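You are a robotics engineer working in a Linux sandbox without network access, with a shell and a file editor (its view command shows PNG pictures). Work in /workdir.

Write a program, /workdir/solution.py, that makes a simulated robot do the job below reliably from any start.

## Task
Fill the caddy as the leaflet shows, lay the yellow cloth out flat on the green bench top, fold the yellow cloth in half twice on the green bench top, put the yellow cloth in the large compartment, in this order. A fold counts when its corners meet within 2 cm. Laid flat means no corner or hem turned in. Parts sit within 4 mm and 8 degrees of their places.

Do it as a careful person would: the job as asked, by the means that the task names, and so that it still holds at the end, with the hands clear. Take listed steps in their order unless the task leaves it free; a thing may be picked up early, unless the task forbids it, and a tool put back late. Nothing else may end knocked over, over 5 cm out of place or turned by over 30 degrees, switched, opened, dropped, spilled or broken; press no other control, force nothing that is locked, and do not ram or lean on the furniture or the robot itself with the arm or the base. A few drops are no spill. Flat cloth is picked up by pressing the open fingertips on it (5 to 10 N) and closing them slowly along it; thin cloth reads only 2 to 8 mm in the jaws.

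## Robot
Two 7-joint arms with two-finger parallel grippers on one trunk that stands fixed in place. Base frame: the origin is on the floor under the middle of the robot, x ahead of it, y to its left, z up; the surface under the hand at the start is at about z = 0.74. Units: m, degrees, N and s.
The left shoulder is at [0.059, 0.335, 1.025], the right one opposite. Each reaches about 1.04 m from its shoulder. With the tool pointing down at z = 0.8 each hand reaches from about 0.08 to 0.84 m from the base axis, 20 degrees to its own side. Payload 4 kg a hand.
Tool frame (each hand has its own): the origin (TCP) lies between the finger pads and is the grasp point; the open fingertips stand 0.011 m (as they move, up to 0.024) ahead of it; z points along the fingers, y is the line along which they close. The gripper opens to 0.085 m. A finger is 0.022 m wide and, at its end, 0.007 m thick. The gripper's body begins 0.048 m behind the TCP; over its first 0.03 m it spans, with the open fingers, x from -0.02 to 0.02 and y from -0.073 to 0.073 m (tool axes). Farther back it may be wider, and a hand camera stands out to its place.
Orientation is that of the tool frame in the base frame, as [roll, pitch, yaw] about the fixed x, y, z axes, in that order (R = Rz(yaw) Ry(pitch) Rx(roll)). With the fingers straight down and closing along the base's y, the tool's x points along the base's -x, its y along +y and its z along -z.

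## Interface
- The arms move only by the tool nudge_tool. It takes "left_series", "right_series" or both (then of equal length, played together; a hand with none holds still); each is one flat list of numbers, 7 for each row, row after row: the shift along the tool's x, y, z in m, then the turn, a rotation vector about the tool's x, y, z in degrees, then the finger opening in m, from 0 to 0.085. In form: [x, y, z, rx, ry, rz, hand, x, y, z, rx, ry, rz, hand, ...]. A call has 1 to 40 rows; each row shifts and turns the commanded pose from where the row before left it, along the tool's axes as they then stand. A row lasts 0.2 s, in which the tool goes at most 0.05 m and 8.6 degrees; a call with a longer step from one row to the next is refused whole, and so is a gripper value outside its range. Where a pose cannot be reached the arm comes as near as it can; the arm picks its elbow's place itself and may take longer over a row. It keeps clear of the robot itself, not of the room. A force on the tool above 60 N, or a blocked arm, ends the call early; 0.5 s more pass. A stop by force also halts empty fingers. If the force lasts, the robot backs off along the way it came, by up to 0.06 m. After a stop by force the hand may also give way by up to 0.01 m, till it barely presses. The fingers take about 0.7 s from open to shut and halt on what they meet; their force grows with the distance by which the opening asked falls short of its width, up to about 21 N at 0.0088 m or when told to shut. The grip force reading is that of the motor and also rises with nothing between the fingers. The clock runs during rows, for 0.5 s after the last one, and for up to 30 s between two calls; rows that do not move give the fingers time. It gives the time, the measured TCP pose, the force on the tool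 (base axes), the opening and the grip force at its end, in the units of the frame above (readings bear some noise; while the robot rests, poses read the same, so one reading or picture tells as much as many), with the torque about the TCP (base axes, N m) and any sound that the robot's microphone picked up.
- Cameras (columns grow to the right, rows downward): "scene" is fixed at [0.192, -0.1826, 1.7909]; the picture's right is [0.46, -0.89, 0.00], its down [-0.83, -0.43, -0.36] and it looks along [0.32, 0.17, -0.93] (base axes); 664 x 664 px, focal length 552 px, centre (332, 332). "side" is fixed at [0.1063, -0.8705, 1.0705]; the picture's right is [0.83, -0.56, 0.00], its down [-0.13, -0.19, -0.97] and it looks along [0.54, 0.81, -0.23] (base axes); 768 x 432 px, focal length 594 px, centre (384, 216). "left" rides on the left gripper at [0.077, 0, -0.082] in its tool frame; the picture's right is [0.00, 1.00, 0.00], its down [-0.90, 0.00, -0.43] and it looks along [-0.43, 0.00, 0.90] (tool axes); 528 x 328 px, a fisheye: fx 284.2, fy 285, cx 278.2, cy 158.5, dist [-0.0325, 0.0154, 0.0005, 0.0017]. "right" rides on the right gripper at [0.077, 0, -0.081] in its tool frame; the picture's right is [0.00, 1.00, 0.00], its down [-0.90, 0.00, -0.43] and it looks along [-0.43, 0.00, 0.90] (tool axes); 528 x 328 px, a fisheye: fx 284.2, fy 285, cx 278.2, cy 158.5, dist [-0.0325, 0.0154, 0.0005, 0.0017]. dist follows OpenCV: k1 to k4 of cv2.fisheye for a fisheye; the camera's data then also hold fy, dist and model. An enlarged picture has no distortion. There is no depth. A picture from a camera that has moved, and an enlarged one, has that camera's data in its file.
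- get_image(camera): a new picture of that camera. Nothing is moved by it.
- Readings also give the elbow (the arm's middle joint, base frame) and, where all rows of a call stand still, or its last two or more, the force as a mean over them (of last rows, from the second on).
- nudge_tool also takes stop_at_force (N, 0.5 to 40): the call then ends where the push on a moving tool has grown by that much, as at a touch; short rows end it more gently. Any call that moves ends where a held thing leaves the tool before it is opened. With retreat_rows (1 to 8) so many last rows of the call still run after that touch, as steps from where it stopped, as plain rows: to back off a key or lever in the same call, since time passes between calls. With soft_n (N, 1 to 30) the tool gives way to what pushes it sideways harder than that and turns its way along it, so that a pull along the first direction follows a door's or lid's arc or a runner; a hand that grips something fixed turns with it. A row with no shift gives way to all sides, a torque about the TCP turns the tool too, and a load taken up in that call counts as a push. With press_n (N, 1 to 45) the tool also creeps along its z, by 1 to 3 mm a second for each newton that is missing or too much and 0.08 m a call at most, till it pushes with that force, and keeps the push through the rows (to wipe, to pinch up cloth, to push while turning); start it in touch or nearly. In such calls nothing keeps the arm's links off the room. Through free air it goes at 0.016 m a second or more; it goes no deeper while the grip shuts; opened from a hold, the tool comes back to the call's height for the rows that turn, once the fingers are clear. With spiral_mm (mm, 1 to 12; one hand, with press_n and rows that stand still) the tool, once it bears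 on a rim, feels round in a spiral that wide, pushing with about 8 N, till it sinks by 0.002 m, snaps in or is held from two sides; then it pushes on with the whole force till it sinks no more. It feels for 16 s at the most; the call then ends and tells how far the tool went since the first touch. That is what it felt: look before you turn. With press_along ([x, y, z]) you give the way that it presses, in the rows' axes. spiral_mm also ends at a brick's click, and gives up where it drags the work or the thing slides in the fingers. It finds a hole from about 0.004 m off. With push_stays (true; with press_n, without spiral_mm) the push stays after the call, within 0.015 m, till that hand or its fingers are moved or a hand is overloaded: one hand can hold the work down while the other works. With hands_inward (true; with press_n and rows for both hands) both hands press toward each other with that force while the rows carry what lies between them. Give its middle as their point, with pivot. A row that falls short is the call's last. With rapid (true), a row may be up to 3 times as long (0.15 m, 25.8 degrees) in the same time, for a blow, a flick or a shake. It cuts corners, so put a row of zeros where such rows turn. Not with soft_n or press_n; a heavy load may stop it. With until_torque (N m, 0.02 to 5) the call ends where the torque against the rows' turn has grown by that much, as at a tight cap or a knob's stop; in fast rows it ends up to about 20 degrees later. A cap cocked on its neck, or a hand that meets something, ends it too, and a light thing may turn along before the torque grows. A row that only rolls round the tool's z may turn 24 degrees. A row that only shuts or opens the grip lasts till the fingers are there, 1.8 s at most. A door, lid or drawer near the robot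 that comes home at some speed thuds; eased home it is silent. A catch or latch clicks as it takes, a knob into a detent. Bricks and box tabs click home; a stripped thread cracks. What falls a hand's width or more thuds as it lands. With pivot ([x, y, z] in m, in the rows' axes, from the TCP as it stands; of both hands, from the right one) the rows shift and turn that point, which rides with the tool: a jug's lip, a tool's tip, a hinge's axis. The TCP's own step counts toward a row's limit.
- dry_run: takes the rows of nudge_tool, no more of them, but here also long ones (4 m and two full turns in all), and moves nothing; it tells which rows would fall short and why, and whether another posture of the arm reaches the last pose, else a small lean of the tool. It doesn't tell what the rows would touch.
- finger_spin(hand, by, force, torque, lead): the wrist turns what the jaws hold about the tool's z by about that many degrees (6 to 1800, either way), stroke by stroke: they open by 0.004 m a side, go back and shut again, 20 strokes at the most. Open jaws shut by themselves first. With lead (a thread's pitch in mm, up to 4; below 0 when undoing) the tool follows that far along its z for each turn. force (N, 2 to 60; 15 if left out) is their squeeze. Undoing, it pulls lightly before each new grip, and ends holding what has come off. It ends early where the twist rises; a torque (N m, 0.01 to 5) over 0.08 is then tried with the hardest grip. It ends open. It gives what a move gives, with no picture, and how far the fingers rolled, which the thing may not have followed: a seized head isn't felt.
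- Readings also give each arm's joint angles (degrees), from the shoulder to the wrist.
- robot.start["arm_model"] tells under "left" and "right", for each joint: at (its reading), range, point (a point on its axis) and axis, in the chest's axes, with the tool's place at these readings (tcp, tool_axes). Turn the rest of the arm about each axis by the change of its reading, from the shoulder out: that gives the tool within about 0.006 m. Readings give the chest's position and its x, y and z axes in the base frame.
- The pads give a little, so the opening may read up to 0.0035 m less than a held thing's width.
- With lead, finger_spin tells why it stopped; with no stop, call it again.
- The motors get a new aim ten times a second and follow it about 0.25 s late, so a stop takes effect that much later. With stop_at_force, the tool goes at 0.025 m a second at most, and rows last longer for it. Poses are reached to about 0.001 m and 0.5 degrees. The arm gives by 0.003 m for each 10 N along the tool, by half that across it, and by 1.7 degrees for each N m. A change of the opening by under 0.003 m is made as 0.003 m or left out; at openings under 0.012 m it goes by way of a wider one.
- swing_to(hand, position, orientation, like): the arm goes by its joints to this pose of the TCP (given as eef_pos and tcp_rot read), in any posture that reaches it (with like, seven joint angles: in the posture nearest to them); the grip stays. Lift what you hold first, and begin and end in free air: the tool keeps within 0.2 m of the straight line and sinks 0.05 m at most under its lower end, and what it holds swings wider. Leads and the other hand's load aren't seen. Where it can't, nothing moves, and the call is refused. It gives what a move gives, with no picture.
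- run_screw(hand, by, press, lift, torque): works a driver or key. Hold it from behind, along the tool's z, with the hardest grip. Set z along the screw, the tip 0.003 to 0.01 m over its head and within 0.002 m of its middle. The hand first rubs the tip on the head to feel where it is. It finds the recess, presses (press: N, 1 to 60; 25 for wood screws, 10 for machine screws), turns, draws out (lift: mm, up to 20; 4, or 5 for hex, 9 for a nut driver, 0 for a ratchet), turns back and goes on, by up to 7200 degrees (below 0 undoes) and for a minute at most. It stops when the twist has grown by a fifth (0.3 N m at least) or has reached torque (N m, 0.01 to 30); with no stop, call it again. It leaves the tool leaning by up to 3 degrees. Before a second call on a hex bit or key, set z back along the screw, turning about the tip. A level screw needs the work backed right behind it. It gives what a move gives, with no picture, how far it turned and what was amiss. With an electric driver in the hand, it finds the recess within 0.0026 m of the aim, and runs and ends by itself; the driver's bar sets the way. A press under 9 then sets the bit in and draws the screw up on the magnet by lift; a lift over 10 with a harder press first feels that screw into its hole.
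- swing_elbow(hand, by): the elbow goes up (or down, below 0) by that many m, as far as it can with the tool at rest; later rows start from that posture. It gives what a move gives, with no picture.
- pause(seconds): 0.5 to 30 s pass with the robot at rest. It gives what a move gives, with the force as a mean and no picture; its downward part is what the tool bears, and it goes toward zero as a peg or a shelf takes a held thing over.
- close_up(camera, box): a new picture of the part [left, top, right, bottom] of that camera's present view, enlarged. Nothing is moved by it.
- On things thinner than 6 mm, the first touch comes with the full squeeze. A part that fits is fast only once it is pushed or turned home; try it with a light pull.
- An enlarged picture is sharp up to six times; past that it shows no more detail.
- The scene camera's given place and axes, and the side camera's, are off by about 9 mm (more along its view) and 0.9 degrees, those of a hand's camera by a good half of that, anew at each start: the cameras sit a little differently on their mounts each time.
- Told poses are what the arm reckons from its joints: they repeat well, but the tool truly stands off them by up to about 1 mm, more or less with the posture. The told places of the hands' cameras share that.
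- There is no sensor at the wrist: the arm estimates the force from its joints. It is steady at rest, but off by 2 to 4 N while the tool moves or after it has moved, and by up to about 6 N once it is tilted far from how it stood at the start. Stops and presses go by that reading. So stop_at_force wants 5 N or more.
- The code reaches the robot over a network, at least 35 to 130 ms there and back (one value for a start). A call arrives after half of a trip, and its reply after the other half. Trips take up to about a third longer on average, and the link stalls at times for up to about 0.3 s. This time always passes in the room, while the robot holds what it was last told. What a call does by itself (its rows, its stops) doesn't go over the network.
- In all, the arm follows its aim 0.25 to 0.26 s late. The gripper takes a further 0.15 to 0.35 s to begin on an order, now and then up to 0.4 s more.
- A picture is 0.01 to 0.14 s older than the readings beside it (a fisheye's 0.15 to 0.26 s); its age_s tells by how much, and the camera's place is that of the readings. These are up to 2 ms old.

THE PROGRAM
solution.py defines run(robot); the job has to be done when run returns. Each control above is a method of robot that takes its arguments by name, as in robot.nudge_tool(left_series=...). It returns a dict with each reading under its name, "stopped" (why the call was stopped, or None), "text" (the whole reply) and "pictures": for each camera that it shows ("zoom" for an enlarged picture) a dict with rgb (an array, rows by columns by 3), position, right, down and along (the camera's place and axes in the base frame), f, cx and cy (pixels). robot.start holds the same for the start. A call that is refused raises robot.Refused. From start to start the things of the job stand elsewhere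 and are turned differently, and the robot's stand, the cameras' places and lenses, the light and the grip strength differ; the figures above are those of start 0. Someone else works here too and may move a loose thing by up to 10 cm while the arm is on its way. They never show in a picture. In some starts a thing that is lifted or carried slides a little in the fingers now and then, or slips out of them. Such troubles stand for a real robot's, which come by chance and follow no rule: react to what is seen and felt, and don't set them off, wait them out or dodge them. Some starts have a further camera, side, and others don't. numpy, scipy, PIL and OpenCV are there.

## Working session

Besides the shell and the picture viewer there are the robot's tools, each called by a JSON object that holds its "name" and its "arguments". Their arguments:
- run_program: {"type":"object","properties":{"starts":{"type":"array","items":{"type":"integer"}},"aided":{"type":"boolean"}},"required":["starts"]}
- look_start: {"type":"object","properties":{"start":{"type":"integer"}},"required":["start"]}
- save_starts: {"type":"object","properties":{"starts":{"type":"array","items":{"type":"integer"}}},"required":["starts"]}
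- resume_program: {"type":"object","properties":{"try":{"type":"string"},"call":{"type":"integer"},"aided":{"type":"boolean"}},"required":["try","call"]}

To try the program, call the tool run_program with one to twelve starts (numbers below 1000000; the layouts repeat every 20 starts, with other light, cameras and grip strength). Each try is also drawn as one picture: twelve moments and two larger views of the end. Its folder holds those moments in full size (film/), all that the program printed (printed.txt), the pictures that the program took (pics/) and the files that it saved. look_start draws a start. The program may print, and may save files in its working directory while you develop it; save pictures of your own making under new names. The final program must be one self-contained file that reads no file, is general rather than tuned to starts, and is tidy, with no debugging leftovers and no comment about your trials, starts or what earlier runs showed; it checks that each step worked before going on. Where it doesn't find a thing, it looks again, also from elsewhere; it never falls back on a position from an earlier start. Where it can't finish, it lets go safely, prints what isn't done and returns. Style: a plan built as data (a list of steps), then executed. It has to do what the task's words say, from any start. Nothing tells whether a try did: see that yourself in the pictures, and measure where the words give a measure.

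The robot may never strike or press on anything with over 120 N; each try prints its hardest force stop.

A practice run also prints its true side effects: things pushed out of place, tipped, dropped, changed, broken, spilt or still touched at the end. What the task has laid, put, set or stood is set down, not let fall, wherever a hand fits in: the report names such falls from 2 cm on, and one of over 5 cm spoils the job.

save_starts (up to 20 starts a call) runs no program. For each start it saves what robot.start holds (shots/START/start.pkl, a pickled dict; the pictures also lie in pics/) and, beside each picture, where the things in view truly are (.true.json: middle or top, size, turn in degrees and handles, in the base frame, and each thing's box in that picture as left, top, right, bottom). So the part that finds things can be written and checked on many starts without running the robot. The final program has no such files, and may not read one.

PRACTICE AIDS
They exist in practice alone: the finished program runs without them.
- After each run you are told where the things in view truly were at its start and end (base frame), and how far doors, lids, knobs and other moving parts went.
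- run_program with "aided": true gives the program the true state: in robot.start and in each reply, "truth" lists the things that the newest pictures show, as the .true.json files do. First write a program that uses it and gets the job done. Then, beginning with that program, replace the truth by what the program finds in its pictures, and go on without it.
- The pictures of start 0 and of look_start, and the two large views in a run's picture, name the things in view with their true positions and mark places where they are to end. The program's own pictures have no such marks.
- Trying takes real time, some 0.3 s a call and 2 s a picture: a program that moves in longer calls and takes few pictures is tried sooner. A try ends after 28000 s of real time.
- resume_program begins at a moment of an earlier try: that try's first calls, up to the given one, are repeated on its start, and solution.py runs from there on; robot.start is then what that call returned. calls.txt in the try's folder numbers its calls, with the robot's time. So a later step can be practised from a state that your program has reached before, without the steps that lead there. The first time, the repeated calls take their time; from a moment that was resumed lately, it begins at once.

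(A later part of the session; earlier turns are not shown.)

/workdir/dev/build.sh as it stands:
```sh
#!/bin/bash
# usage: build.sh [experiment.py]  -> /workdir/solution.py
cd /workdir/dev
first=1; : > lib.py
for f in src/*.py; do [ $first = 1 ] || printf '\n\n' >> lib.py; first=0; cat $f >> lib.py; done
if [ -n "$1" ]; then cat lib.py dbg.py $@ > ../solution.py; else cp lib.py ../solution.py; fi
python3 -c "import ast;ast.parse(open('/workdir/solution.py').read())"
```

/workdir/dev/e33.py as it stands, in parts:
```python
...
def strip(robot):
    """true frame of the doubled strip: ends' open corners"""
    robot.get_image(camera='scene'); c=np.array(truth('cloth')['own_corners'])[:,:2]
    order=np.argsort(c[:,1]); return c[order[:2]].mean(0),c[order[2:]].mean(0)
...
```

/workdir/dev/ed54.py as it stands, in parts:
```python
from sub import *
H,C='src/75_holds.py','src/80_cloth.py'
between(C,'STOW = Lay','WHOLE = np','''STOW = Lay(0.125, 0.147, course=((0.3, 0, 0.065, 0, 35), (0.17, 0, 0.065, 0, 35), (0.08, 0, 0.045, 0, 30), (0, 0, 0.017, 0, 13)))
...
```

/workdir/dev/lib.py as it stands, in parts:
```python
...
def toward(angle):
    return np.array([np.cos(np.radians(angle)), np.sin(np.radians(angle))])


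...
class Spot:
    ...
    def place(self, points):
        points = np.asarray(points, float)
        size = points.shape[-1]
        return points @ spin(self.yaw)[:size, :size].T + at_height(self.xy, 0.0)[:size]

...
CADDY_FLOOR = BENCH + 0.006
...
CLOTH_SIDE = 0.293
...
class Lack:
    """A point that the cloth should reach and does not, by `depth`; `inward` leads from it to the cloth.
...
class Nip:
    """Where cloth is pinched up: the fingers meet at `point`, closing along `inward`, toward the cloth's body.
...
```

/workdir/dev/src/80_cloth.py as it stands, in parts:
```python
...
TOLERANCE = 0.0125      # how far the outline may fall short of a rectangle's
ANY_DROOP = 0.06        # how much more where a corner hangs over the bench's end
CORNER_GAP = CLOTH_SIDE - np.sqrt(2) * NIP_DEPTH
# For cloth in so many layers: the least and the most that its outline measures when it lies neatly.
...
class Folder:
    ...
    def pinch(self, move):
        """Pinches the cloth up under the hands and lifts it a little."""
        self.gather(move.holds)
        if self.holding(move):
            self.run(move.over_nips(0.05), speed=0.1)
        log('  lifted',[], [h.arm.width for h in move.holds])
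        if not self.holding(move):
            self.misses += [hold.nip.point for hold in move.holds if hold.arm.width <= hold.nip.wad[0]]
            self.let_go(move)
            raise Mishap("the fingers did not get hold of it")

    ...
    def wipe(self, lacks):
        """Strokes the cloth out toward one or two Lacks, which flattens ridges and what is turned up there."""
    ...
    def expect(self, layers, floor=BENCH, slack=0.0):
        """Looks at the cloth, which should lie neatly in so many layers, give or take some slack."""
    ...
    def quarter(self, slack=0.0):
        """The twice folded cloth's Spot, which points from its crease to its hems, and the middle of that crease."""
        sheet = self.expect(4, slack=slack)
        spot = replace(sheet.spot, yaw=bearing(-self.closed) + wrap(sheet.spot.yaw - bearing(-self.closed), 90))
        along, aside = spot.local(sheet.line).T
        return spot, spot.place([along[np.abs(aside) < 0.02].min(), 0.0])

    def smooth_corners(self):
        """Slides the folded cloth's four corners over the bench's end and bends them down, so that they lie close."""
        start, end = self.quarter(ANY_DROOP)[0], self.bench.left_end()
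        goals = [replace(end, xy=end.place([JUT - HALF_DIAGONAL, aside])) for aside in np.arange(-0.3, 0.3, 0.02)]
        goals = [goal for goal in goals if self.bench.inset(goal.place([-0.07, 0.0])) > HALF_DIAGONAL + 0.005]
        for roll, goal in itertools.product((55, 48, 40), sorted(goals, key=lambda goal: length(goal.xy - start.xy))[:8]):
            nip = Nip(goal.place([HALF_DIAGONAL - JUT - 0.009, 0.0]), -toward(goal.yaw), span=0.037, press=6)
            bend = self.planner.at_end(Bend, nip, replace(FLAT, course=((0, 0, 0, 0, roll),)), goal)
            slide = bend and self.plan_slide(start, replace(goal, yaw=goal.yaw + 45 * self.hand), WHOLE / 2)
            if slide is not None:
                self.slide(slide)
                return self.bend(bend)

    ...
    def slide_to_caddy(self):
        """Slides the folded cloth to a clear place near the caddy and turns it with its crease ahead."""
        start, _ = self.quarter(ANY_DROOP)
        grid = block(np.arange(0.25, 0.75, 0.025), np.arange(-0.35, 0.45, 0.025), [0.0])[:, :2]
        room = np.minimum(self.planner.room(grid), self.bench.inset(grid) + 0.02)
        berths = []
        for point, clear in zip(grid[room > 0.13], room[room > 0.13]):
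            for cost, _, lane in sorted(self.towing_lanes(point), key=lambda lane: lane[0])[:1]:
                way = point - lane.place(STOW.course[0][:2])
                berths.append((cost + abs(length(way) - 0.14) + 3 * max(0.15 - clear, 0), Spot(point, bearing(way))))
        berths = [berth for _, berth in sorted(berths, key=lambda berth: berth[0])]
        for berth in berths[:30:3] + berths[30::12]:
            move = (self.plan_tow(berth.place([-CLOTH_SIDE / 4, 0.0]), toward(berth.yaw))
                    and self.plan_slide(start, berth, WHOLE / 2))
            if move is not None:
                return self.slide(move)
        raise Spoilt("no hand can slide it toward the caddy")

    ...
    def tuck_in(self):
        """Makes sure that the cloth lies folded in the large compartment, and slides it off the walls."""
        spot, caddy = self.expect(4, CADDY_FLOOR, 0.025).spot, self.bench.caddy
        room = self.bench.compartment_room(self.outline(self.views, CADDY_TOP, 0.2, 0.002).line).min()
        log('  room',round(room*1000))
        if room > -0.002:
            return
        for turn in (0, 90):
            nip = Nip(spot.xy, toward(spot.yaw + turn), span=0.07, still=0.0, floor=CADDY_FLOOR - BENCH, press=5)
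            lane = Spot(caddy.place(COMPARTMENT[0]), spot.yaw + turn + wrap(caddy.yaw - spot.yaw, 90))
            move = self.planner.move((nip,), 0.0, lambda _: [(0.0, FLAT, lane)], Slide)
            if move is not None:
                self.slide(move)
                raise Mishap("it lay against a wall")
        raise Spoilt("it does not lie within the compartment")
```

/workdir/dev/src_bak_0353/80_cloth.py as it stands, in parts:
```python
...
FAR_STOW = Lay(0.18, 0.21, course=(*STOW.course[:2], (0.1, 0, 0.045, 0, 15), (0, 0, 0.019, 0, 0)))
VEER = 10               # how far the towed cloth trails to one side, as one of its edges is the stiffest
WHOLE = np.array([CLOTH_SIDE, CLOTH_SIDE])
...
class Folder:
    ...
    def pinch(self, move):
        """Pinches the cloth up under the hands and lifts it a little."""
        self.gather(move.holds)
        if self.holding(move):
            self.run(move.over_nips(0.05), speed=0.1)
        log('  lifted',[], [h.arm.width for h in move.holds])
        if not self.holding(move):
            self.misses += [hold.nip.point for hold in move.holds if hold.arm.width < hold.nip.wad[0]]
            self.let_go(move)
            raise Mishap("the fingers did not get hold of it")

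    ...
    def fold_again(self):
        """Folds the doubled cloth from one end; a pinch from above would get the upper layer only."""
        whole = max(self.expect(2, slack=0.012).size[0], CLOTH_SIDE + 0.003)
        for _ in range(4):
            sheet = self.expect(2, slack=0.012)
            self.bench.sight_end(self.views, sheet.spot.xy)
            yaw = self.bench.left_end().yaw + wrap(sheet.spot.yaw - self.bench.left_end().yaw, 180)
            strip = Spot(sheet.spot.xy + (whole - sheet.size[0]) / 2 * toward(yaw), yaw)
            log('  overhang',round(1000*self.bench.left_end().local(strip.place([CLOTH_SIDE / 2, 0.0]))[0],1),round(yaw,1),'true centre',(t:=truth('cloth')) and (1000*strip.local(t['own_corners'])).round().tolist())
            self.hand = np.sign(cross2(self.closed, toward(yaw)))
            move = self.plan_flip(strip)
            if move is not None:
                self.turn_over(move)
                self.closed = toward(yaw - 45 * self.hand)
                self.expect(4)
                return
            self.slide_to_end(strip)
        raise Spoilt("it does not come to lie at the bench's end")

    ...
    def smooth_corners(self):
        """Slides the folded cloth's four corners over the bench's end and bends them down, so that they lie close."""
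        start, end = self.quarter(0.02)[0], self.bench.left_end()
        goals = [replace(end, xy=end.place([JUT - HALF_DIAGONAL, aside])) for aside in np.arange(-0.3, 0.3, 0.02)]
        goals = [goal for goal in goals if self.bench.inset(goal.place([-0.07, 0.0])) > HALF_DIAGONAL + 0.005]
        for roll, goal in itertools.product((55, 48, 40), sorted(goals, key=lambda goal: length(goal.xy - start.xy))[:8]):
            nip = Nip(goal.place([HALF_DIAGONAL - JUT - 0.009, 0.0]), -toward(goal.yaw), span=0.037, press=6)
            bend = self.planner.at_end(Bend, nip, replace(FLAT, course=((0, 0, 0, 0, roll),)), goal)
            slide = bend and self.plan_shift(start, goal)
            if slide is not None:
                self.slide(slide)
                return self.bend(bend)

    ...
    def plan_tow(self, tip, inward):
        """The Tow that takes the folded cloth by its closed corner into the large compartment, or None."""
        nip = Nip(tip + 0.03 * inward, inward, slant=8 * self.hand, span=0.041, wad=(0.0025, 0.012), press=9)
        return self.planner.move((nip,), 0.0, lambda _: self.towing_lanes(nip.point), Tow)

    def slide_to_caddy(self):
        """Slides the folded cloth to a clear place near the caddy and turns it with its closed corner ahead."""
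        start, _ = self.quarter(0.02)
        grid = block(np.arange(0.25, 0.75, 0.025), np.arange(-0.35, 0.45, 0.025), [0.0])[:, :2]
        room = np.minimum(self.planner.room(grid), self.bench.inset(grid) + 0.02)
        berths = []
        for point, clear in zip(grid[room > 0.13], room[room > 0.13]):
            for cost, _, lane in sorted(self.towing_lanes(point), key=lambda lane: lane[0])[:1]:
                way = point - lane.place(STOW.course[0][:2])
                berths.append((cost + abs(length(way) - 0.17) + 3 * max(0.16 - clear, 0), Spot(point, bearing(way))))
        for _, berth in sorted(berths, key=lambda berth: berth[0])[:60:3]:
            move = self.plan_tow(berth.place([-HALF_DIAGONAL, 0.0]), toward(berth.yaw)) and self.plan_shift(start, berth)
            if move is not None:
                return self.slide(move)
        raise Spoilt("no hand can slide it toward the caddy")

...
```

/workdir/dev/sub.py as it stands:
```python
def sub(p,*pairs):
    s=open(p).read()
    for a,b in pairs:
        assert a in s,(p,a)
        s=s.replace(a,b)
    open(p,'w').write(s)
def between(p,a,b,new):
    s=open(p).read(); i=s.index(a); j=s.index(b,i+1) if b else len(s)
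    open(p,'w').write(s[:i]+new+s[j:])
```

```bash
cd /workdir/dev; cp -r src src_bak_0525; cp src_bak_0353/80_cloth.py src/80_cloth.py; cat > ed55.py <<'E'
from sub import *
f='src/80_cloth.py'
sub(f,
("CORNER_GAP =","ANY_DROOP = 0.06        # how much more where a corner hangs over the bench's end\nCORNER_GAP ="),
("if hold.arm.width < hold.nip.wad[0]]","if hold.arm.width <= hold.nip.wad[0]]"),
("""                self.closed = toward(yaw - 45 * self.hand)
""","""                self.closed = toward(yaw - 45 * self.hand)
                for side in (-self.hand, self.hand):
                    edge = strip.place([0.022 - CLOTH_SIDE / 2, side * CLOTH_SIDE / 4])
                    self.wipe([Lack(edge, toward(yaw - 90 * side), 0.03, True)])
"""),
("self.quarter(0.02)[0]","self.quarter(ANY_DROOP)[0]"),
("start, _ = self.quarter(0.02)","start, _ = self.quarter(ANY_DROOP)"),
("""        nip = Nip(tip + 0.03 * inward, inward, slant=8 * self.hand, span=0.041, wad=(0.0025, 0.012), press=9)
""","""        depth, roll = TOWING_NIPS[len(self.misses) % len(TOWING_NIPS)]
        nip = Nip(tip + depth * inward, inward, 8 * self.hand, span=depth + 0.011, wad=(0.0025, 0.012), roll=roll, press=15)
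"""),
("VEER = 10 ","TOWING_NIPS = ((0.034, 3), (0.042, 4), (0.03, 7), (0.048, 3))      # depth and lean, in the order in which they are tried\nVEER = 10 "),
("""        for _, berth in sorted(berths, key=lambda berth: berth[0])[:60:3]:
""","""        berths = [berth for _, berth in sorted(berths, key=lambda berth: berth[0])]
        for berth in berths[:30:3] + berths[30::12]:
"""),
("""        if room > -0.002:
            return
""","""        if room > -0.002:
            self.expect(4, CADDY_FLOOR, 0.008)
            return
"""))
E
python ed55.py; ./build.sh empty.py; cd ..; grep -n "fetch" runs/1[345]*/log.txt | head; grep -n -A60 "STEP put the red tin" runs/150_start167/log.txt | cut -c1-230
```

```text
runs/135_start146/log.txt:158:[901] fetch
runs/145_start152/log.txt:166:[880] fetch
runs/145_start153/log.txt:232:[1134] fetch
runs/150_start171/log.txt:182:[812] fetch
76:[489] STEP put the red tin in its place 240
77-[494] caddy ([-0.1, -0.1], -0.03)
78-[500] examine red tin 1.0 ([-0.0, -0.1], 0) ([1.5, -2.0], 0)
79-[502] pre red tin 1.0 [ 0.7 -0.1] ([-0.6, 0.1], 0)
80-[510] picked red tin right -7 0.0355 1.0 [1.3 0.2] ([-0.5, 0.0], 0)
81-[513]   ! 254 nudge_tool stopped in row 10 (right hand): the held thing left the tool; the commanded pose is now the measured one {}
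82-[513] LOST 0.0
83-[513]  right pos [0.4148 0.251  0.8312] h -63.3 err [0. 0. 0.] F [ 1.7  0.2 -0.1] w 0.0 q [ 42.  65. -43.  48.  34.  72.  45.]
84-[513] {'name': 'red wax tin', 'centre': [0.408, 0.296, 0.752], 'size': [0.036, 0.036, 0.024], 'yaw': 161.0, 'tilt': 0, 'foot_top_z': [0.74, 0.764]}
85-[516] MISHAP red tin it slipped out of the fingers
86-[526]   make_out [(0, 92, np.float64(0.98), 0.75), (1, 196, np.float64(0.5), 0.5), (1, 195, np.float64(0.48), 0.5), (1, 214, np.float64(0.49), 0.48)]
87-[526] REC inspect 0 0.98 0.75 ([-0.1, 0.3], 0) 0
88-[529]   make_out [(0, 50, np.float64(1.0), 0.74), (1, 255, np.float64(0.26), 0.49), (1, 285, np.float64(0.23), 0.48), (1, 225, np.float64(0.23), 0.47)]
89-[529] REC inspect 0 1.0 0.74 ([-0.4, 0.7], 0) 0
90-[540] examine red tin 1.0 ([-0.4, 1.0], 0) ([1.2, 3.6], 0)
91-[543] pre red tin 1.0 [ 0.2 -0.1] ([-1.3, 0.3], 0)
92-[551] picked red tin right 0 0.0355 1.0 [0.3 0.2] ([-1.7, -0.2], 0)
93-[553]   ! 275 nudge_tool stopped in row 7 (right hand): the held thing left the tool; the commanded pose is now the measured one {}
94-[553] LOST 0.0
95-[553]  right pos [0.4249 0.2646 0.8316] h -51.6 err [0. 0. 0.] F [ 1.5 -2.5 -0.6] w 0.0 q [ 49.  71. -43.  32.  41.  84.  58.]
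96-[553] {'name': 'red wax tin', 'centre': [0.252, 0.243, 0.278], 'size': [0.036, 0.036, 0.024], 'yaw': 124.0, 'tilt': 96, 'foot_top_z': [0.255, 0.301]}
97-[555]   ! 277 nudge_tool None {'heard': 'thud'}
98-[556] MISHAP red tin it slipped out of the fingers
99-[574] caddy ([-0.4, 0.0], -0.01)
100-[574] REC in caddy? 0.41 -0.078 ([254.5, 217.7], 0)
101-[611]   make_out [(1, 107, np.float64(0.33), 0.05), (1, 284, np.float64(0.39), 0.0), (2, 8, np.float64(0.24), 0.0), (1, 188, np.float64(0.18), 0.01)]
102-[611] REC inspect 1 0.33 0.05 ([-350.4, 485.1], 0) 180
103-[615]   make_out [(1, 210, np.float64(0.24), 0.04), (1, 240, np.float64(0.22), 0.05), (1, 300, np.float64(0.22), 0.04), (1, 270, np.float64(0.2), 0.04)]
104-[615] REC inspect 1 0.24 0.04 ([480.3, 222.9], 0) 180
105-[619]   make_out [(1, 487, np.float64(0.31), 0.02), (1, 146, np.float64(0.29), 0.02), (1, 176, np.float64(0.29), 0.02), (2, 146, np.float64(0.28), 0.02)]
106-[619]   make_out [(1, 92, np.float64(0.3), 0.02), (1, 407, np.float64(0.29), 0.02), (1, 77, np.float64(0.28), 0.02), (2, 77, np.float64(0.27), 0.02)]
107-[619] REC inspect 1 0.31 0.02 ([-94.8, 573.4], 0) 180
108-[625]   make_out [(1, 256, np.float64(0.17), 0.07), (1, 286, np.float64(0.18), 0.07), (1, 226, np.float64(0.17), 0.06), (1, 196, np.float64(0.2), 0.04)]
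109-[625] REC inspect 1 0.17 0.07 ([509.4, -190.8], 0) 180
110-[633] caddy ([-0.2, 0.2], -0.06)
111-[633] REC in caddy? 0.29 -0.049 ([-386.3, 178.0], 0)
112-[633] REC move 0.0 0.0 [0.42 0.  ] 240
113-[642] REC take right 0 0.0 0.037 0.07 short -0.0
114-[645] MISHAP red tin the fingers did not get hold of it
115-[648] caddy ([-0.1, -0.2], -0.0)
116-[648] REC in caddy? 0.75 -0.035 ([287.6, 91.0], 0)
117-[648] REC move 0.0 0.0 [0.42 0.  ] 240
118-[657] REC take right 0 0.0 0.039 0.07 short -0.0
119-[660]   ! 318 nudge_tool stopped in row 1 (right hand): the held thing left the tool; the commanded pose is now the measured one {}
120-[660] MISHAP red tin the fingers did not get hold of it
121-[664] caddy ([-0.2, 0.0], -0.01)
122-[664] REC in caddy? 0.26 -0.043 ([-252.2, 348.2], 0)
123-[701]   make_out [(1, 407, np.float64(0.25), 0.0), (1, 167, np.float64(0.14), 0.0), (0, 137, np.float64(0.13), 0.0), (1, 227, 0.0, 0.0)]
124-[701]   make_out [(1, 64, np.float64(0.43), 0.03), (1, 64, np.float64(0.43), 0.03), (1, 422, np.float64(0.43), 0.03), (1, 240, np.float64(0.45), 0.0)]
125-[701] REC inspect 1 0.43 0.03 ([-498.4, 205.0], 0) 180
126-[705]   make_out [(1, 128, np.float64(0.32), 0.02), (1, 202, np.float64(0.29), 0.03), (1, 475, np.float64(0.31), 0.02), (1, 232, np.float64(0.29), 0.02)]
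127-[705]   make_out [(2, 79, np.float64(0.31), 0.05), (1, 76, np.float64(0.28), 0.02), (1, 106, np.float64(0.28), 0.01), (1, 316, np.float64(0.26), 0.02)]
128-[705] REC inspect 2 0.31 0.05 ([-440.6, 318.3], 0) 180
129-[709]   make_out [(1, 255, 0.0, 0.0), (1, 345, 0.0, 0.0), (1, 285, 0.0, 0.0), (1, 315, 0.0, 0.0)]
130-[709] REC inspect 1 0.0 0.0 ([522.7, -207.7], 0) 180
131-[718] caddy ([-0.3, -0.0], 0.03)
132-[718] REC in caddy? 0.54 -0.038 ([300.0, 60.3], 0)
133-[718] REC move 0.0 0.0 [0.42 0.  ] 240
134-[726] REC take right 0 0.0 0.039 0.07 short 0.0
135-[729] MISHAP red tin the fingers did not get hold of it
136-[732] caddy ([-0.0, -0.1], -0.05)
```

```bash
cd /workdir/dev; cat src/55_handling.py src/58_retrieving.py src/60_filling.py
```

```text
# ---------------------------------------------------------------- handling parts

@dataclass(frozen=True)
class Grasp:
    """How a hand holds a part: pitched about the closing line, and `shift` off its middle toward the camera."""
    arm: Arm
    part: Part
    pitch: float
    shift: float

    def pose(self, spot, foot, roll=0.0):
        """The tool's pose for the part at a Spot that is turned like the hand's heading; `roll` tips it toward -y."""
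        tips = [-self.shift, 0.0, self.part.tips + 0.008 * abs(toward(self.pitch)[1])]
        upright = with_tips_at(tips, 0.0, lean_toward((1.0, 0.0), self.pitch), self.part.gauge)
        turn = spin(spot.yaw) @ turn_matrix(np.radians([roll, 0.0, 0.0]))
        foot += abs(toward(roll)[1]) * self.part.size[1] / 2
        return Pose.from_axes(at_height(spot.xy, foot) + turn @ upright.pos, turn @ upright.axes)

    def centred(self, middle, heading, roll):
        """The tool's pose that has the part's middle at a point."""
        pose = self.pose(Spot(np.zeros(2), heading), 0.0, roll)
        return replace(pose, pos=middle - pose.axes @ self.solid(UP * self.part.size[2] / 2))

    def strain(self, spot, roll):
        """The wrist's angle when it stands the part at a Spot, or None if it cannot."""
        postures = [self.arm.posture(self.pose(spot, BENCH + height, roll)) for height in (0.0, 0.07)]
        return None if any(joints is None for joints in postures) else float(np.degrees(postures[0][6]))

    def ways(self, spot, step, rolls=(0,)):
        """The turns of a Spot, `step` apart, at which it works, each with its roll and its wrist angle."""
        turned = [replace(spot, yaw=spot.yaw + turn) for turn in range(0, 360, step)]
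        return [(way, roll, strain) for way in turned for roll in rolls if (strain := self.strain(way, roll)) is not None]

    def least_roll(self, spot, roll):
        """How much of a roll has to stay for the arm to reach a Spot."""
        return next((roll * share for share in (0.0, 0.3, 0.6) if self.strain(spot, roll * share) is not None), roll)

    def solid(self, points):
        """Points of the held part in the tool's frame."""
        pose = self.pose(Spot(np.zeros(2)), 0.0)
        return (points - pose.pos) @ pose.axes

    def fingers(self, spot, near, far):
        """Points of the ground under the fingers, between these distances from the part's middle line."""
        sides = np.outer((1, -1), np.linspace(near, far, 6)).ravel()
        return spot.place(block(np.array([-0.011, 0.0, 0.011]) - self.shift, sides, [0.0]))

    @property
    def firm(self):
        """Whether the opening tells that the part is between the fingers."""
        slack = 0.0025 + 0.06 * self.part.gauge + self.part.doubt
        return self.arm.width > 0.005 and abs(self.arm.width - self.part.gauge) < slack


class Handler:
    """Grips, carries and sets down parts."""

    PITCHES = (0, 7, -7, 14, -14, 22, -22)

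    def __init__(self, place):
        self.place, self.rig, self.bench = place, place.rig, place.bench

    def free_spots(self, part):
        """Spots on the open bench with room for a part and for fingers, those between the arms first."""
        near = np.array([0.48, 0.0])
        grid = block(np.arange(-0.3, 0.31, 0.03), np.arange(-0.39, 0.4, 0.03), [0.0])[:, :2] + near
        outline = block(np.linspace(-0.5, 0.5, 7) * part.size[0], np.array([-0.5, 0.5]) * part.size[1], [0.0])
        spots = []
        for yaw in (0,) if part.round else (0, 45, 90, 135):
            points = grid[:, None] + Spot(np.zeros(2), yaw).place(outline[:, :2])
            room = np.minimum(self.bench.room(points, but=part), self.bench.inset(points)).min(1)
            spots += [(length(xy - near) - 4 * min(gap, 0.06), Spot(xy, yaw)) for xy, gap in zip(grid, room) if gap > 0.03]
        return [spot for _, spot in sorted(spots, key=lambda pair: pair[0])[:40]]

    def clasp(self, grasp):
        self.rig.grip({grasp.arm: min(grasp.part.size[1], grasp.arm.opening)}, 2)
        self.rig.grip({grasp.arm: 0.0})
        return grasp.firm

    def check_hold(self, grasp):
        if not grasp.firm:
            log('LOST',grasp.arm.width); show(grasp.arm); self.rig.robot.get_image(camera='scene'); log(tr(grasp.part))
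            if grasp.arm.width < 0.001:
                self.place.withdraw(grasp.arm)
            self.bench.spots[grasp.part] = Spot(grasp.arm.pose.pos[:2], grasp.arm.pose.heading)
            raise Mishap("it slipped out of the fingers")

    def carry(self, grasp, spot, roll=0.0):
        """Carries the held part to just over a Spot."""
        arm = grasp.arm
        line = np.linspace(arm.aim.pos[:2], spot.xy, 20)
        over_cloth = self.bench.cloth.gap(line).min() < grasp.part.size[0] / 2 + 0.04
        height = 0.088 if over_cloth or grasp.part is DIVIDER else 0.056
        goal = grasp.pose(spot, BENCH + 0.056, roll)
        level = grasp.pose(spot, BENCH + 0.056, grasp.least_roll(spot, roll))
        stopped = self.rig.travel(arm, level, level.pos[2] + height - 0.056, speed=0.12)
        self.check_hold(grasp)
        stopped = stopped or self.rig.go(arm, goal, speed=0.12, still=2)
        self.check_hold(grasp)
        if stopped:
            raise Mishap("the hand did not get through with it")

    def set_down(self, grasp, spot, roll=0.0):
        arm, pose = grasp.arm, grasp.pose(spot, BENCH, roll)
        self.carry(grasp, spot, roll)
        self.rig.feel(arm, pose.shifted(-0.002 * UP), pose.pos[2])
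        self.rig.bear_down(arm, [arm.aim] * (5 + int(grasp.part.doubt / 0.003)), 6)
        log('set',grasp.part.name,round((arm.pose.pos[2]-pose.pos[2])*1000,1),arm.force,arm.width)
        self.check_hold(grasp)
        self.place.withdraw(arm)
class Retriever(Handler):
    """Finds a part that has gone astray and stands it upright on the open bench."""

    def __init__(self, place):
        super().__init__(place)
        self.noted = None

    def retrieve(self, part, last):
        """Leaves the part among the bench's spots; `last` is the Spot where it was last seen or felt, if any."""
        for spot in self.whereabouts(part, last):
            for _ in range(5):
                found = self.inspect(part, spot)
                if found is None:
                    break
                lie, spot, share = found
                if lie is part and share > 0.65:
                    self.bench.spots[part] = spot
                    return
                spot = self.right(part, lie, spot)
        raise Mishap("it is not in sight")

    # ---- finding

    def whereabouts(self, part, last):
        """Spots on the bench at which the part may be."""
        if last is not None and self.bench.caddy.gap(last.xy, CADDY_SIZE) > 0.03:
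            yield last
        for shift, least in (((0.0, 0.0), 0.5), ((-0.06, 0.03), 0.25)):
            if (spot := self.in_caddy(part, least)) is not None:
                yield self.clear_away(part, spot, CADDY_FLOOR)
            views = self.place.survey(shift, but=part)
            for outline in self.bench.strays(views, self.bench.top.xy, self.bench.reach, 0.0025)[:4]:
                yield bounding(outline)[0]

    def chart_caddy(self):
        view = self.place.sight_caddy()
        return self.bench.caddy, Chart([view], CADDY_TOP, self.bench.caddy.xy, 0.27, 0.0015)

    def note_caddy(self):
        """Keeps a picture of the caddy, against which a part that falls into it will show."""
        self.noted = self.chart_caddy()

    def in_caddy(self, part, least):
        """The Spot of a part that has come to lie in or on the caddy since that was noted, if it scores `least`, or None."""
        (was, before), (caddy, now) = self.noted, self.chart_caddy()
        points = was.place(caddy.local(now.points))
        change = np.dstack([before.read(old, points) - new for old, new in zip(before.tones(2, 0.3), now.tones(2, 0.3))])
        change = np.clip(length(change / (0.06, 0.06, 0.18)) - 0.5, 0.0, 1.0)
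        change *= now.seen & (before.read(before.seen, points) > 0.99) & ~is_green(now) & ~is_yellow(now)
        change *= caddy.gap(now.points, CADDY_SIZE) < part.size[0] / 2
        score, spot = now.best_fit(change, -0.5 * change, (part.size[0] - 0.008, 0.022), (0.012, 0.026), 6)
        log('REC in caddy?',round(score,2),round(float(caddy.gap(spot.xy,CADDY_SIZE)),3),off(part,spot)); CHANGES.append(change)
        return spot if score > least and caddy.gap(spot.xy, CADDY_SIZE) < 0.012 else None

    def inspect(self, part, spot):
        """Looks from close by; returns the part as it lies, its Spot and the share of its outline that fits, or None."""
        target, distance = at_height(spot.xy, BENCH + 0.02), 0.2 + 0.4 * part.size[0]
        arm = self.rig.left if spot.xy[1] > 0 else self.rig.right
        for _ in range(2):
            view = self.place.look_at(arm, target, distance, arm.sign * 100 + wrap(spot.yaw - arm.sign * 100, 180))
            guesses = [bounding(outline)[0] for outline in self.bench.strays([view], spot.xy, 0.2, 0.0015)[:3]]
            if not guesses:
                return None
            lie, spot, share, likeness = max((make_out(view, part, guess) for guess in guesses),
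                                             key=lambda option: option[2] + 2 * option[3])
            log('REC inspect',lie.quarters,round(share,2),round(float(likeness),2),off(part,spot),tr(part) and tr(part)['tilt'])
            if length(spot.xy - target[:2]) < 0.04:
                break
            target = at_height(spot.xy, target[2])
        return (lie, spot, share) if share + 2 * likeness > 1.3 else None

    # ---- righting

    def right(self, part, lie, spot):
        """Brings a part one step nearer to standing on the open bench; returns the Spot where it is left."""
        if lie is part or (self.bench.room(spot.place(lie.shape[0])).min() < 0.008 and lie.quarters == 2):
            return self.clear_away(part, spot, BENCH)
        if part is DIVIDER:
            return self.stand_divider(lie, spot)
        return self.move(lie, spot, BENCH, nod=-68) if lie.round else self.move(lie, spot, BENCH, roll=50)

    def clear_away(self, part, spot, floor):
        """Takes a part, whichever way it lies, to the open bench."""
        lie = part.fallen(2 if part.round else 1)
        return self.move(replace(lie, doubt=0.03), spot, floor)

    def takes(self, lie, spot, floor, shifts):
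        """Ways to grip a part with the fingertips above the things next to it, the best first: (Grasp, Spot, opening)."""
        options = []
        for arm, pitch, shift in itertools.product(self.place.arms, self.PITCHES, shifts):
            grasp = Grasp(arm, lie, pitch, shift)
            for (way, _, strain), spare in itertools.product(grasp.ways(spot, 30 if lie.round else 180), (0.034, 0.014)):
                ground = self.bench.height(grasp.fingers(way, lie.size[1] / 2, (lie.size[1] + spare) / 2 + 0.008))
                tips = max(lie.tips, BENCH + ground.max() + 0.001 - floor)
                cost = 3000 * (tips - lie.tips) + abs(pitch) + 150 * abs(shift - shifts[0]) - 300 * spare + abs(strain) / 50
                options.append((cost, replace(grasp, part=replace(lie, tips=tips)), way, lie.size[1] + spare))
        return [option[1:] for option in sorted(options, key=lambda option: option[0])]

    def landing(self, grasp, spots, roll=0.0):
        """The first of these Spots on which a grasp can set its part down, or None."""
        for spot in spots:
            for way, _, _ in sorted(grasp.ways(spot, 30 if grasp.part.round else 180, (roll,)), key=lambda way: abs(way[2])):
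                pose = grasp.pose(way, BENCH, roll)
                hand = pose.pos[:2] - np.outer((0.05, 0.1, 0.25), pose.axes[:2, 2])
                if self.bench.room(hand[:2]).min() > 0.04 and hand[2, 0] > 0.27:
                    return way
        return None

    def take(self, grasp, spot, floor, opening):
        arm, pose = grasp.arm, grasp.pose(spot, floor)
        self.place.park(self.rig.other(arm))
        self.place.reach(arm, grasp.pose(spot, floor + 0.07), opening=opening, still=2)
        if self.rig.feel(arm, pose, pose.pos[2]):
            self.rig.go(arm, arm.aim.shifted((fingertip(grasp.part.gauge) - fingertip(opening)) * UP))
        log('REC take',arm.side,grasp.pitch,grasp.shift,round(grasp.part.tips,3),opening,'short',round(arm.pose.pos[2]-pose.pos[2],3))
        if not self.clasp(grasp):
            raise Mishap("the fingers did not get hold of it")
        log('  width',arm.width)

    def move(self, lie, spot, floor, roll=0.0, nod=0.0):
        """Sets a part down on the open bench, rolled toward its foot or nodding so far that it drops on that side."""
        spots = self.free_spots(lie)
        shifts = (0.0,) if lie.size[0] < 0.1 else np.array([0.0, 0.2, -0.2]) * lie.size[0]
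        for grasp, way, opening in self.takes(lie, spot, floor, shifts)[:30]:
            tipped, tilt = replace(grasp, pitch=grasp.pitch + nod), roll * np.sign(toward(way.yaw - spot.yaw)[0])
            if (goal := self.landing(tipped, spots, tilt)) is not None:
                log('REC move',roll,nod,goal.xy,goal.yaw)
                self.take(grasp, way, floor, opening)
                self.set_down(tipped, goal, tilt)
                return goal
        raise Trouble(f"no hand can take the {lie.name} up where it lies")

    def stand_divider(self, lie, spot):
        """Takes the flat divider by its edges and passes it to the other hand, which takes it by its faces."""
        spots = self.free_spots(DIVIDER)
        for giver, way, opening in self.takes(lie, spot, BENCH, (0.06,))[:12]:
            taker = Grasp(self.rig.other(giver.arm), DIVIDER, 0, 0.04)
            goal = self.landing(taker, spots)
            for x, heading in itertools.product((0.42, 0.38, 0.46), (0, 180)):
                middle, roll = np.array([x, 0.0, BENCH + 0.1]), -45 * giver.arm.sign * toward(heading)[0]
                giving, taking = giver.centred(middle, heading, roll), taker.centred(middle, heading + 180, roll)
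                ready = taking.shifted(-0.06 * taking.axes[:, 2])
                if goal and all(arm.posture(pose) is not None
                                for arm, pose in ((giver.arm, giving), (taker.arm, taking), (taker.arm, ready))):
                    log('REC hand over',giver.arm.side,x,heading)
                    self.take(giver, way, BENCH, opening)
                    self.pass_on(giver, giving, taker, (ready, taking))
                    self.set_down(taker, goal)
                    return goal
        raise Trouble("the hands cannot stand the divider up")

    def pass_on(self, giver, giving, taker, approach):
        self.rig.travel(giver.arm, giving, giving.pos[2], speed=0.12)
        self.check_hold(giver)
        self.place.reach(taker.arm, approach[0], opening=0.036)
        stopped = self.rig.go(taker.arm, approach[1], speed=0.05, still=2)
        log('  taker',stopped,taker.arm.force); self.rig.robot.get_image(camera='scene')
        if stopped or not self.clasp(taker):
            self.place.withdraw(taker.arm)
            self.place.park(taker.arm)
            raise Mishap("the other hand did not get hold of it")
        self.place.withdraw(giver.arm)
        self.place.park(giver.arm)
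# ---------------------------------------------------------------- filling the caddy

@dataclass(frozen=True)
class Transfer:
    grasp: Grasp
    source: Spot
    goal: Spot
    roll: float
    seats: bool
    cost: float


class Filler(Handler):
    """Takes parts from the bench to their places in the caddy."""

    RELAY_COST = 10
    GOES = 14

    def __init__(self, place):
        super().__init__(place)
        self.retriever = Retriever(place)
        self.caddy_stays = False        # whether a second look found the caddy where it was

    def fit(self, part):
        self.retriever.note_caddy()
        last, self.caddy_stays = None, False
        for _ in range(self.GOES):
            try:
                if part not in self.bench.spots:
                    self.retriever.retrieve(part, last)
                if self.attempt(part):
                    self.bench.seated.append(part)
                    return
            except Mishap as mishap:
                print(f"{part.name}: {mishap}")
                log('MISHAP',part.name,mishap)
                self.place.put_down()
                last = self.bench.spots.pop(part, None)
        raise Trouble(f"the {part.name} does not get into its place")

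    def attempt(self, part):
        """Moves a part to its seat or to where the other hand can take it; tells whether it is seated."""
        transfer = self.plan(part)
        arm = transfer.grasp.arm
        self.examine(arm, part, transfer.source.yaw)
        transfer = self.plan(part)
        if transfer.grasp.arm is not arm:
            return False
        grasp = self.pick(transfer.grasp, transfer.source)
        if not transfer.seats:
            self.stand(grasp, transfer.goal)
            return False
        seat = self.sight_seat(grasp, transfer)
        if seat is not None:
            if self.insert(grasp, seat, transfer.roll):
                return True
            log('MISHAP did not go home')
            self.rig.go(arm, arm.aim.shifted(0.03 * UP), speed=0.06)
        self.stand(grasp, transfer.source)
        before = self.bench.caddy
        self.place.sight_caddy()
        self.caddy_stays = seat is None and length(self.bench.caddy.xy - before.xy) < 0.004
        return False

    def examine(self, arm, part, heading):
        """Measures from close by where a part stands."""
        for _ in range(3):
            guess = self.bench.spots[part]
            view = self.place.look_at(arm, at_height(guess.xy, BENCH + 0.02), 0.17 + 0.4 * part.size[0], heading)
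            spot = self.bench.search([view], part, guess.xy, 0.2, 0.0015)
            if spot is None:
                raise Mishap("it is not where it was")
            fitted, share = fit_part(view, part, spot)
            self.bench.spots[part] = fitted if share > 0.6 else spot
            log('examine',part.name,round(share,2),off(part,fitted),off(part,spot))
            if share > 0.6 and length(spot.xy - guess.xy) < 0.04:
                return
        raise Mishap("it does not stand as it should")

    # ---- planning

    def finger_room(self, grasp, spot):
        side = grasp.part.size[1] / 2 + 0.015
        return float(self.bench.room(grasp.fingers(spot, side, side + 0.012), but=grasp.part).min())

    def transfer(self, arm, part, source, goal, seats):
        """The easiest way for an arm to take a part from one Spot to another, or None."""
        step = 30 if part.round else 180
        shifts = (0.035, 0.06) if part is DIVIDER else (0.0,) if part.round else (0.0, 0.03)
        rolls = (0,) if not seats else (12, -12) if part is DIVIDER else (6, -6, 9, -9)
        best = None
        for pitch, shift in itertools.product(self.PITCHES, shifts):
            grasp, base = Grasp(arm, part, pitch, shift), abs(pitch) + 150 * (shift - shifts[0])
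            goals = grasp.ways(goal, 180 if seats else step, rolls) if not best or base < best.cost else []
            goals = [(end, roll, last, abs(grasp.least_roll(end, roll))) for end, roll, last in goals]
            for start, _, first in grasp.ways(source, step) if goals else []:
                cramped = 1200 * np.clip(0.012 - self.finger_room(grasp, start), 0.0, 0.03)
                for end, roll, last, slant in goals:
                    cost = base + cramped + abs(roll) / 10 + slant * (30 if part is DIVIDER else 2.5)
                    cost += (abs(first - last) + abs(first) / 2) / 100
                    if not best or cost < best.cost:
                        best = Transfer(grasp, start, end, roll, seats, cost)
        return best

    def plan(self, part):
        """A Transfer to the part's seat, or else to a Spot from which one is possible."""
        source, seat = self.bench.spots[part], part.seat_in(self.bench.caddy)
        arms = sorted(self.place.arms, key=lambda arm: length(arm.shoulder[:2] - seat.xy))
        options = [way for arm in arms if (way := self.transfer(arm, part, source, seat, True))]
        if all(way.cost > self.RELAY_COST for way in options):
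            relays = (self.relay(arms, part, source, spot, seat) for spot in self.free_spots(part))
            options += itertools.islice(filter(None, relays), 3)
        if not options:
            raise Trouble(f"no hand can bring the {part.name} to its place")
        return min(options, key=lambda way: way.cost)

    def relay(self, arms, part, source, spot, seat):
        """The first of two Transfers that seat a part by way of a Spot, with the cost of both, or None."""
        second = self.transfer(arms[0], part, spot, seat, True)
        firsts = [way for arm in arms if second and (way := self.transfer(arm, part, source, spot, False))]
        first = min(firsts, key=lambda way: way.cost, default=None)
        return first and replace(first, cost=first.cost + second.cost + self.RELAY_COST)

    # ---- handling

    def pick(self, grasp, spot):
        """Grips a part where it stands; returns the grasp as it turned out."""
        arm, part, pose = grasp.arm, grasp.part, grasp.pose(spot, BENCH)
        spare = np.clip(2 * self.finger_room(grasp, spot) + 0.02, 0.012, 0.03)
        above = pose.shifted((part.size[2] - part.tips + 0.015) * UP)
        self.place.reach(arm, above, opening=part.size[1] + spare, still=3)
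        found, share = fit_part(self.place.eyes[arm].look(), part, spot, (20, 10, 4))
        log('pre',part.name,round(share,2),(spot.local(found.xy)*1000).round(1),off(part,found))
        if share < 0.35 or length(found.xy - spot.xy) > 0.006:
            raise Mishap("it is not where it was")
        blocked = self.rig.feel(arm, pose, pose.pos[2])
        if not blocked or arm.pose.pos[2] < pose.pos[2] + 0.003:
            self.rig.trim(arm, pose)
            if self.clasp(grasp):
                hand = Spot(spot.xy + (arm.pose.pos - pose.pos)[:2], spot.yaw)
                found, share = fit_part(self.place.eyes[arm].look(), part, hand, (14, 8, 4))
                log('picked',part.name,arm.side,grasp.pitch,arm.width,round(share,2),(hand.local(found.xy)*1000).round(1),off(part,found))
                del self.bench.spots[part]
                return replace(grasp, shift=grasp.shift + (hand.local(found.xy)[0] if share > 0.4 else 0.0))
        self.place.withdraw(arm)
        raise Mishap("the fingers did not get hold of it")

    def stand(self, grasp, spot):
        self.set_down(grasp, spot)
        self.bench.spots[grasp.part] = spot

    def sight_seat(self, grasp, transfer):
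        """Carries the part over its seat and looks at the caddy; returns the seat as it lies now, or None."""
        arm, views = grasp.arm, []
        self.carry(grasp, transfer.goal, transfer.roll)
        over = arm.aim
        for pose in (over.shifted(at_height(shift * toward(over.heading), 0.0)) for shift in (0.0, 0.04, -0.04)):
            if views and not arm.can_run([pose]):
                continue
            if views:
                self.rig.go(arm, pose, speed=0.1, still=2)
            views.append(self.place.eyes[arm].look(None, [grasp.solid(grasp.part.shape[0])]))
            caddy = fit_caddy(views, self.bench.caddy, (16, 8, 6, 3, 2))
            log('hover',caddy and offc(caddy), 'in hand',inhand(grasp),transfer.roll,grasp.least_roll(transfer.goal,transfer.roll))
            if caddy is not None:
                self.bench.caddy, seat = caddy, grasp.part.seat_in(caddy)
                return replace(seat, yaw=transfer.goal.yaw + wrap(seat.yaw - transfer.goal.yaw, 180))
        return transfer.goal if self.caddy_stays else None

    def insert(self, grasp, seat, roll):
        """Dips the part's low edge into the seat, slides it against the seat's side and rights it there.

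        Returns whether it is home; if not, it is in the hand.
        """
        arm, part = grasp.arm, grasp.part
        side, last = np.sign(roll), grasp.least_roll(seat, roll)
        home = grasp.pose(seat, CADDY_FLOOR, last)

        def pose(x, y, tilt, foot):
            return grasp.pose(replace(seat, xy=seat.place([x, side * y])), foot, tilt)

        sweep = 0.0 if part.round else 0.0025
        entry = pose(sweep, 0.0025, roll, CADDY_FLOOR)
        self.rig.go(arm, entry.at(arm.aim.pos[2]), speed=0.05)
        self.rig.feel(arm, entry.shifted((part.rim - 0.004) * UP), entry.pos[2] + part.rim)
        self.check_hold(grasp)
        foot = CADDY_FLOOR + arm.pose.pos[2] - entry.pos[2]
        rows = (0, 2, 7, 9, 15, 21, 24, 30)
        course = np.array([(sweep, 0.0025, roll), (sweep, 0.0025, roll), (-sweep, 0.0025, roll), (0, 0.0025, roll),
                           (0, -0.0028, roll), (0, -0.002, last), (0, 0, last), (0, 0, last)])
        steps = np.array([np.interp(range(rows[-1]), rows, values) for values in course.T]).T
        self.rig.bear_down(arm, [pose(*step, foot) for step in steps], 6)
        if arm.pose.pos[2] > home.pos[2] + 0.0015:
            self.rig.bear_down(arm, [arm.aim] * 8, 9)
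        log('foot',round((foot-CADDY_FLOOR)*1000,1),'left',round((arm.pose.pos[2]-home.pos[2])*1000,1),arm.force,inhand(grasp))
        self.check_hold(grasp)
        if arm.pose.pos[2] > home.pos[2] + 0.009:
            return False
        rise = self.feel_top(grasp, home)
        self.rig.robot.get_image(camera=arm.side)
        t=tr(part); c=truth('wooden caddy'); log('SEATED',part.name,'rise',round(rise*1000,1),t and ((Spot(np.array(c['centre'][:2]),c['yaw']).local(t['centre'])-part.seat[:2])*1000).round(1),t and round((t['centre'][2]-part.size[2]/2-CADDY_FLOOR)*1000),t and t.get('tilt'),'caddy',offc(self.bench.caddy))
        if abs(rise) < 0.0025:
            return True
        self.rig.grip({arm: part.size[1] + 0.012})
        self.rig.feel(arm, home.shifted(rise * UP), home.pos[2] + rise)
        self.clasp(grasp)
        self.check_hold(grasp)
        return False

    def feel_top(self, grasp, home):
        """Lets go and taps the part's top with the shut fingers; returns how far above its place that is."""
        arm, part = grasp.arm, grasp.part
        tap = home.shifted((part.size[2] - part.tips + fingertip(0.0) - fingertip(part.gauge)) * UP)
        self.rig.grip({arm: arm.width + 0.007}, 2)
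        self.rig.go(arm, tap.shifted(0.018 * UP), speed=0.08)
        self.rig.grip({arm: 0.0})
        self.rig.feel(arm, tap.shifted(-0.005 * UP), tap.pos[2])
        rise = arm.pose.pos[2] - tap.pos[2]
        self.rig.go(arm, tap.shifted(0.02 * UP), speed=0.08)
        return rise
```

```bash
cd /workdir/dev; grep -n "clock" src/*.py; sed -n '/^class Rig/,/def play/p' src/10_motion.py; cat src/50_workplace.py
```

```text
src/70_sheet.py:30:    """The cloth's outline, as points one STEP apart that run anticlockwise."""
class Rig:
    """The robot's controls, in base-frame poses."""

    def __init__(self, robot):
        self.robot = robot
        self.arms = {side: Arm(side, robot.start) for side in SIDES}
        self.left, self.right = self.arms["left"], self.arms["right"]

    def other(self, arm):
        return self.right if arm is self.left else self.left

    def call(self, control, **arguments):
        try:
            reply = getattr(self.robot, control)(**arguments)
        except self.robot.Refused as refusal:
            for arm in self.arms.values():
                arm.aim = arm.pose
            raise Mishap(f"a move was refused ({refusal})") from refusal
        for arm in self.arms.values():
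            arm.take_readings(reply)
        return reply

    def rest(self, seconds=0.5):
        self.call("pause", seconds=seconds)

    def play(self, tracks, **options):
# ---------------------------------------------------------------- the arms at the bench

CRUISE = BENCH + 0.13


class Workplace:
    """The arms, their cameras and what these have shown of the bench."""

    def __init__(self, robot):
        self.rig = Rig(robot)
        self.arms = list(self.rig.arms.values())
        self.eyes = {arm: Eye(self.rig, arm) for arm in self.arms}
        self.bench = None

    @staticmethod
    def stations(arm, shift=(0.0, 0.0)):
        """Poses from which an arm sees its half of the bench, the inner one first."""
        targets = [at_height(np.add((0.5, arm.sign * y), shift), BENCH) for y in (0.16, 0.5)]
        return [viewing_pose(target, 0.47, arm.sign * 90, -16) for target in targets]

    def reach(self, arm, pose, **options):
        """Takes an empty hand to a pose, by the joints where rows cannot get it there."""
        for _ in range(2):
            if any(map(arm.can_run, arm.routes(pose, CRUISE))):
                stopped = self.rig.travel(arm, pose, CRUISE, **options)
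            elif (joints := arm.posture(pose, 3)) is None:
                raise Mishap(f"the {arm.side} arm does not reach {np.round(pose.pos, 3)}")
            else:
                self.rig.go(arm, arm.raised(arm.aim, CRUISE), **options)
                stopped = self.rig.swing(arm, pose, joints)
            if not stopped and length(arm.pose.pos - pose.pos) < 0.01:
                return
            if stopped and not let_slip(stopped):
                break
        raise Mishap(f"the {arm.side} hand did not get to {np.round(pose.pos, 3)}")

    def park(self, arm):
        """Takes a hand out of the way and eases its arm's posture."""
        home = Pose(arm.around(arm.sign * 47, 0.40, 1.02), arm.sign * 110)
        if length(arm.aim.pos - home.pos) > 0.02:
            self.reach(arm, home, speed=0.24)
        if arm.strained:
            log('  relax',arm.side,np.degrees(arm.joints).round())
            self.rig.swing(arm, home, arm.posture(home))

    def withdraw(self, arm):
        """Opens the fingers a little and draws them back from what they held."""
        self.rig.grip({arm: arm.width + 0.007}, 2)
        self.rig.go(arm, arm.aim.shifted(-0.045 * arm.aim.axes[:, 2]), speed=0.12)

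    def put_down(self):
        """Lowers whatever a hand still holds till it rests, and lets go of it."""
        for arm in self.arms:
            if arm.opening < 0.001 < arm.width:
                low = arm.aim.at(min(arm.aim.pos[2], BENCH + 0.03))
                log('put down',arm.side,arm.width)
                self.rig.feel(arm, low, low.pos[2])
                self.withdraw(arm)

    def retire(self):
        """Lets go and parks both arms; one that the other holds up goes after it."""
        self.put_down()
        for arm in self.arms + self.arms:
            try:
                self.park(arm)
            except Mishap as mishap:
                print(f"parking: {mishap}")
                log('MISHAP parking',mishap)

    def get_ready(self):
        """Brings the arms into a known posture, calibrates their cameras and finds everything on the bench."""
        views = []
        for arm in self.arms:
            outer = self.stations(arm)[1]
            self.rig.swing(arm, outer, arm.posture(outer))
        for arm, eye in self.eyes.items():
            shots, fingers = [], []
            for pose in self.stations(arm):
                self.reach(arm, pose, opening=WIDE_OPEN, still=3)
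                shots.append((eye.picture(), arm.pose, arm.width))
                fingers += eye.finger_pictures()
            eye.calibrate(fingers, [shot[0] for shot in shots])
            views += [eye.view(*shot) for shot in shots]
        self.bench = Bench(views)
        for arm in self.arms:
            arm.room = self.bench.hand_room

    def survey(self, shift=(0.0, 0.0), but=None):
        """Looks over the whole bench again; returns the views."""
        views = []
        for arm, eye in self.eyes.items():
            self.park(self.rig.other(arm))
            for pose in self.stations(arm, shift):
                self.reach(arm, pose, opening=WIDE_OPEN, still=3, speed=0.24)
                views.append(eye.look(None))
        self.bench.update(views, but)
        return views

    def sight_caddy(self):
        """Measures anew where the caddy stands; returns a view of it."""
        caddy = self.bench.caddy
        arm = self.rig.left if caddy.xy[1] > 0.0 else self.rig.right
        heading = arm.sign * 100 + wrap(caddy.yaw - arm.sign * 100, 180)
        for _ in range(2):
            view = self.look_at(arm, at_height(self.bench.caddy.xy, CADDY_TOP), 0.4, heading, None)
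            found = fit_caddy([view], self.bench.caddy)
            log('caddy',found and offc(found))
            if found is not None:
                self.bench.caddy = found
                break
            self.survey()
        return view

    def viewpoint(self, arm, target, distance, heading, pitch):
        """A pose from which an arm sees a target from above, with about this heading and pitch, or None."""
        options = itertools.product((0, 30, -30, 60, -60, 90, -90, 135, -135, 180), (0, -15, 12, 24, 36))
        for turn, lean in sorted(options, key=lambda option: abs(option[0]) / 6 + abs(option[1] - pitch)):
            pose = viewing_pose(target, distance, heading + turn, lean)
            if arm.posture(pose, 10) is not None:
                return pose
        return None

    def look_at(self, arm, target, distance, heading, box=MIDDLE_BOX, pitch=-5):
        pose = self.viewpoint(arm, target, distance, heading, pitch)
        if pose is None:
            raise Trouble(f"the {arm.side} hand cannot get a view of {np.round(target, 2)}")
        self.park(self.rig.other(arm))
        if arm.strained:
            self.park(arm)
        self.reach(arm, pose, opening=WIDE_OPEN, still=3, speed=0.24)
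        return self.eyes[arm].look(box)
```

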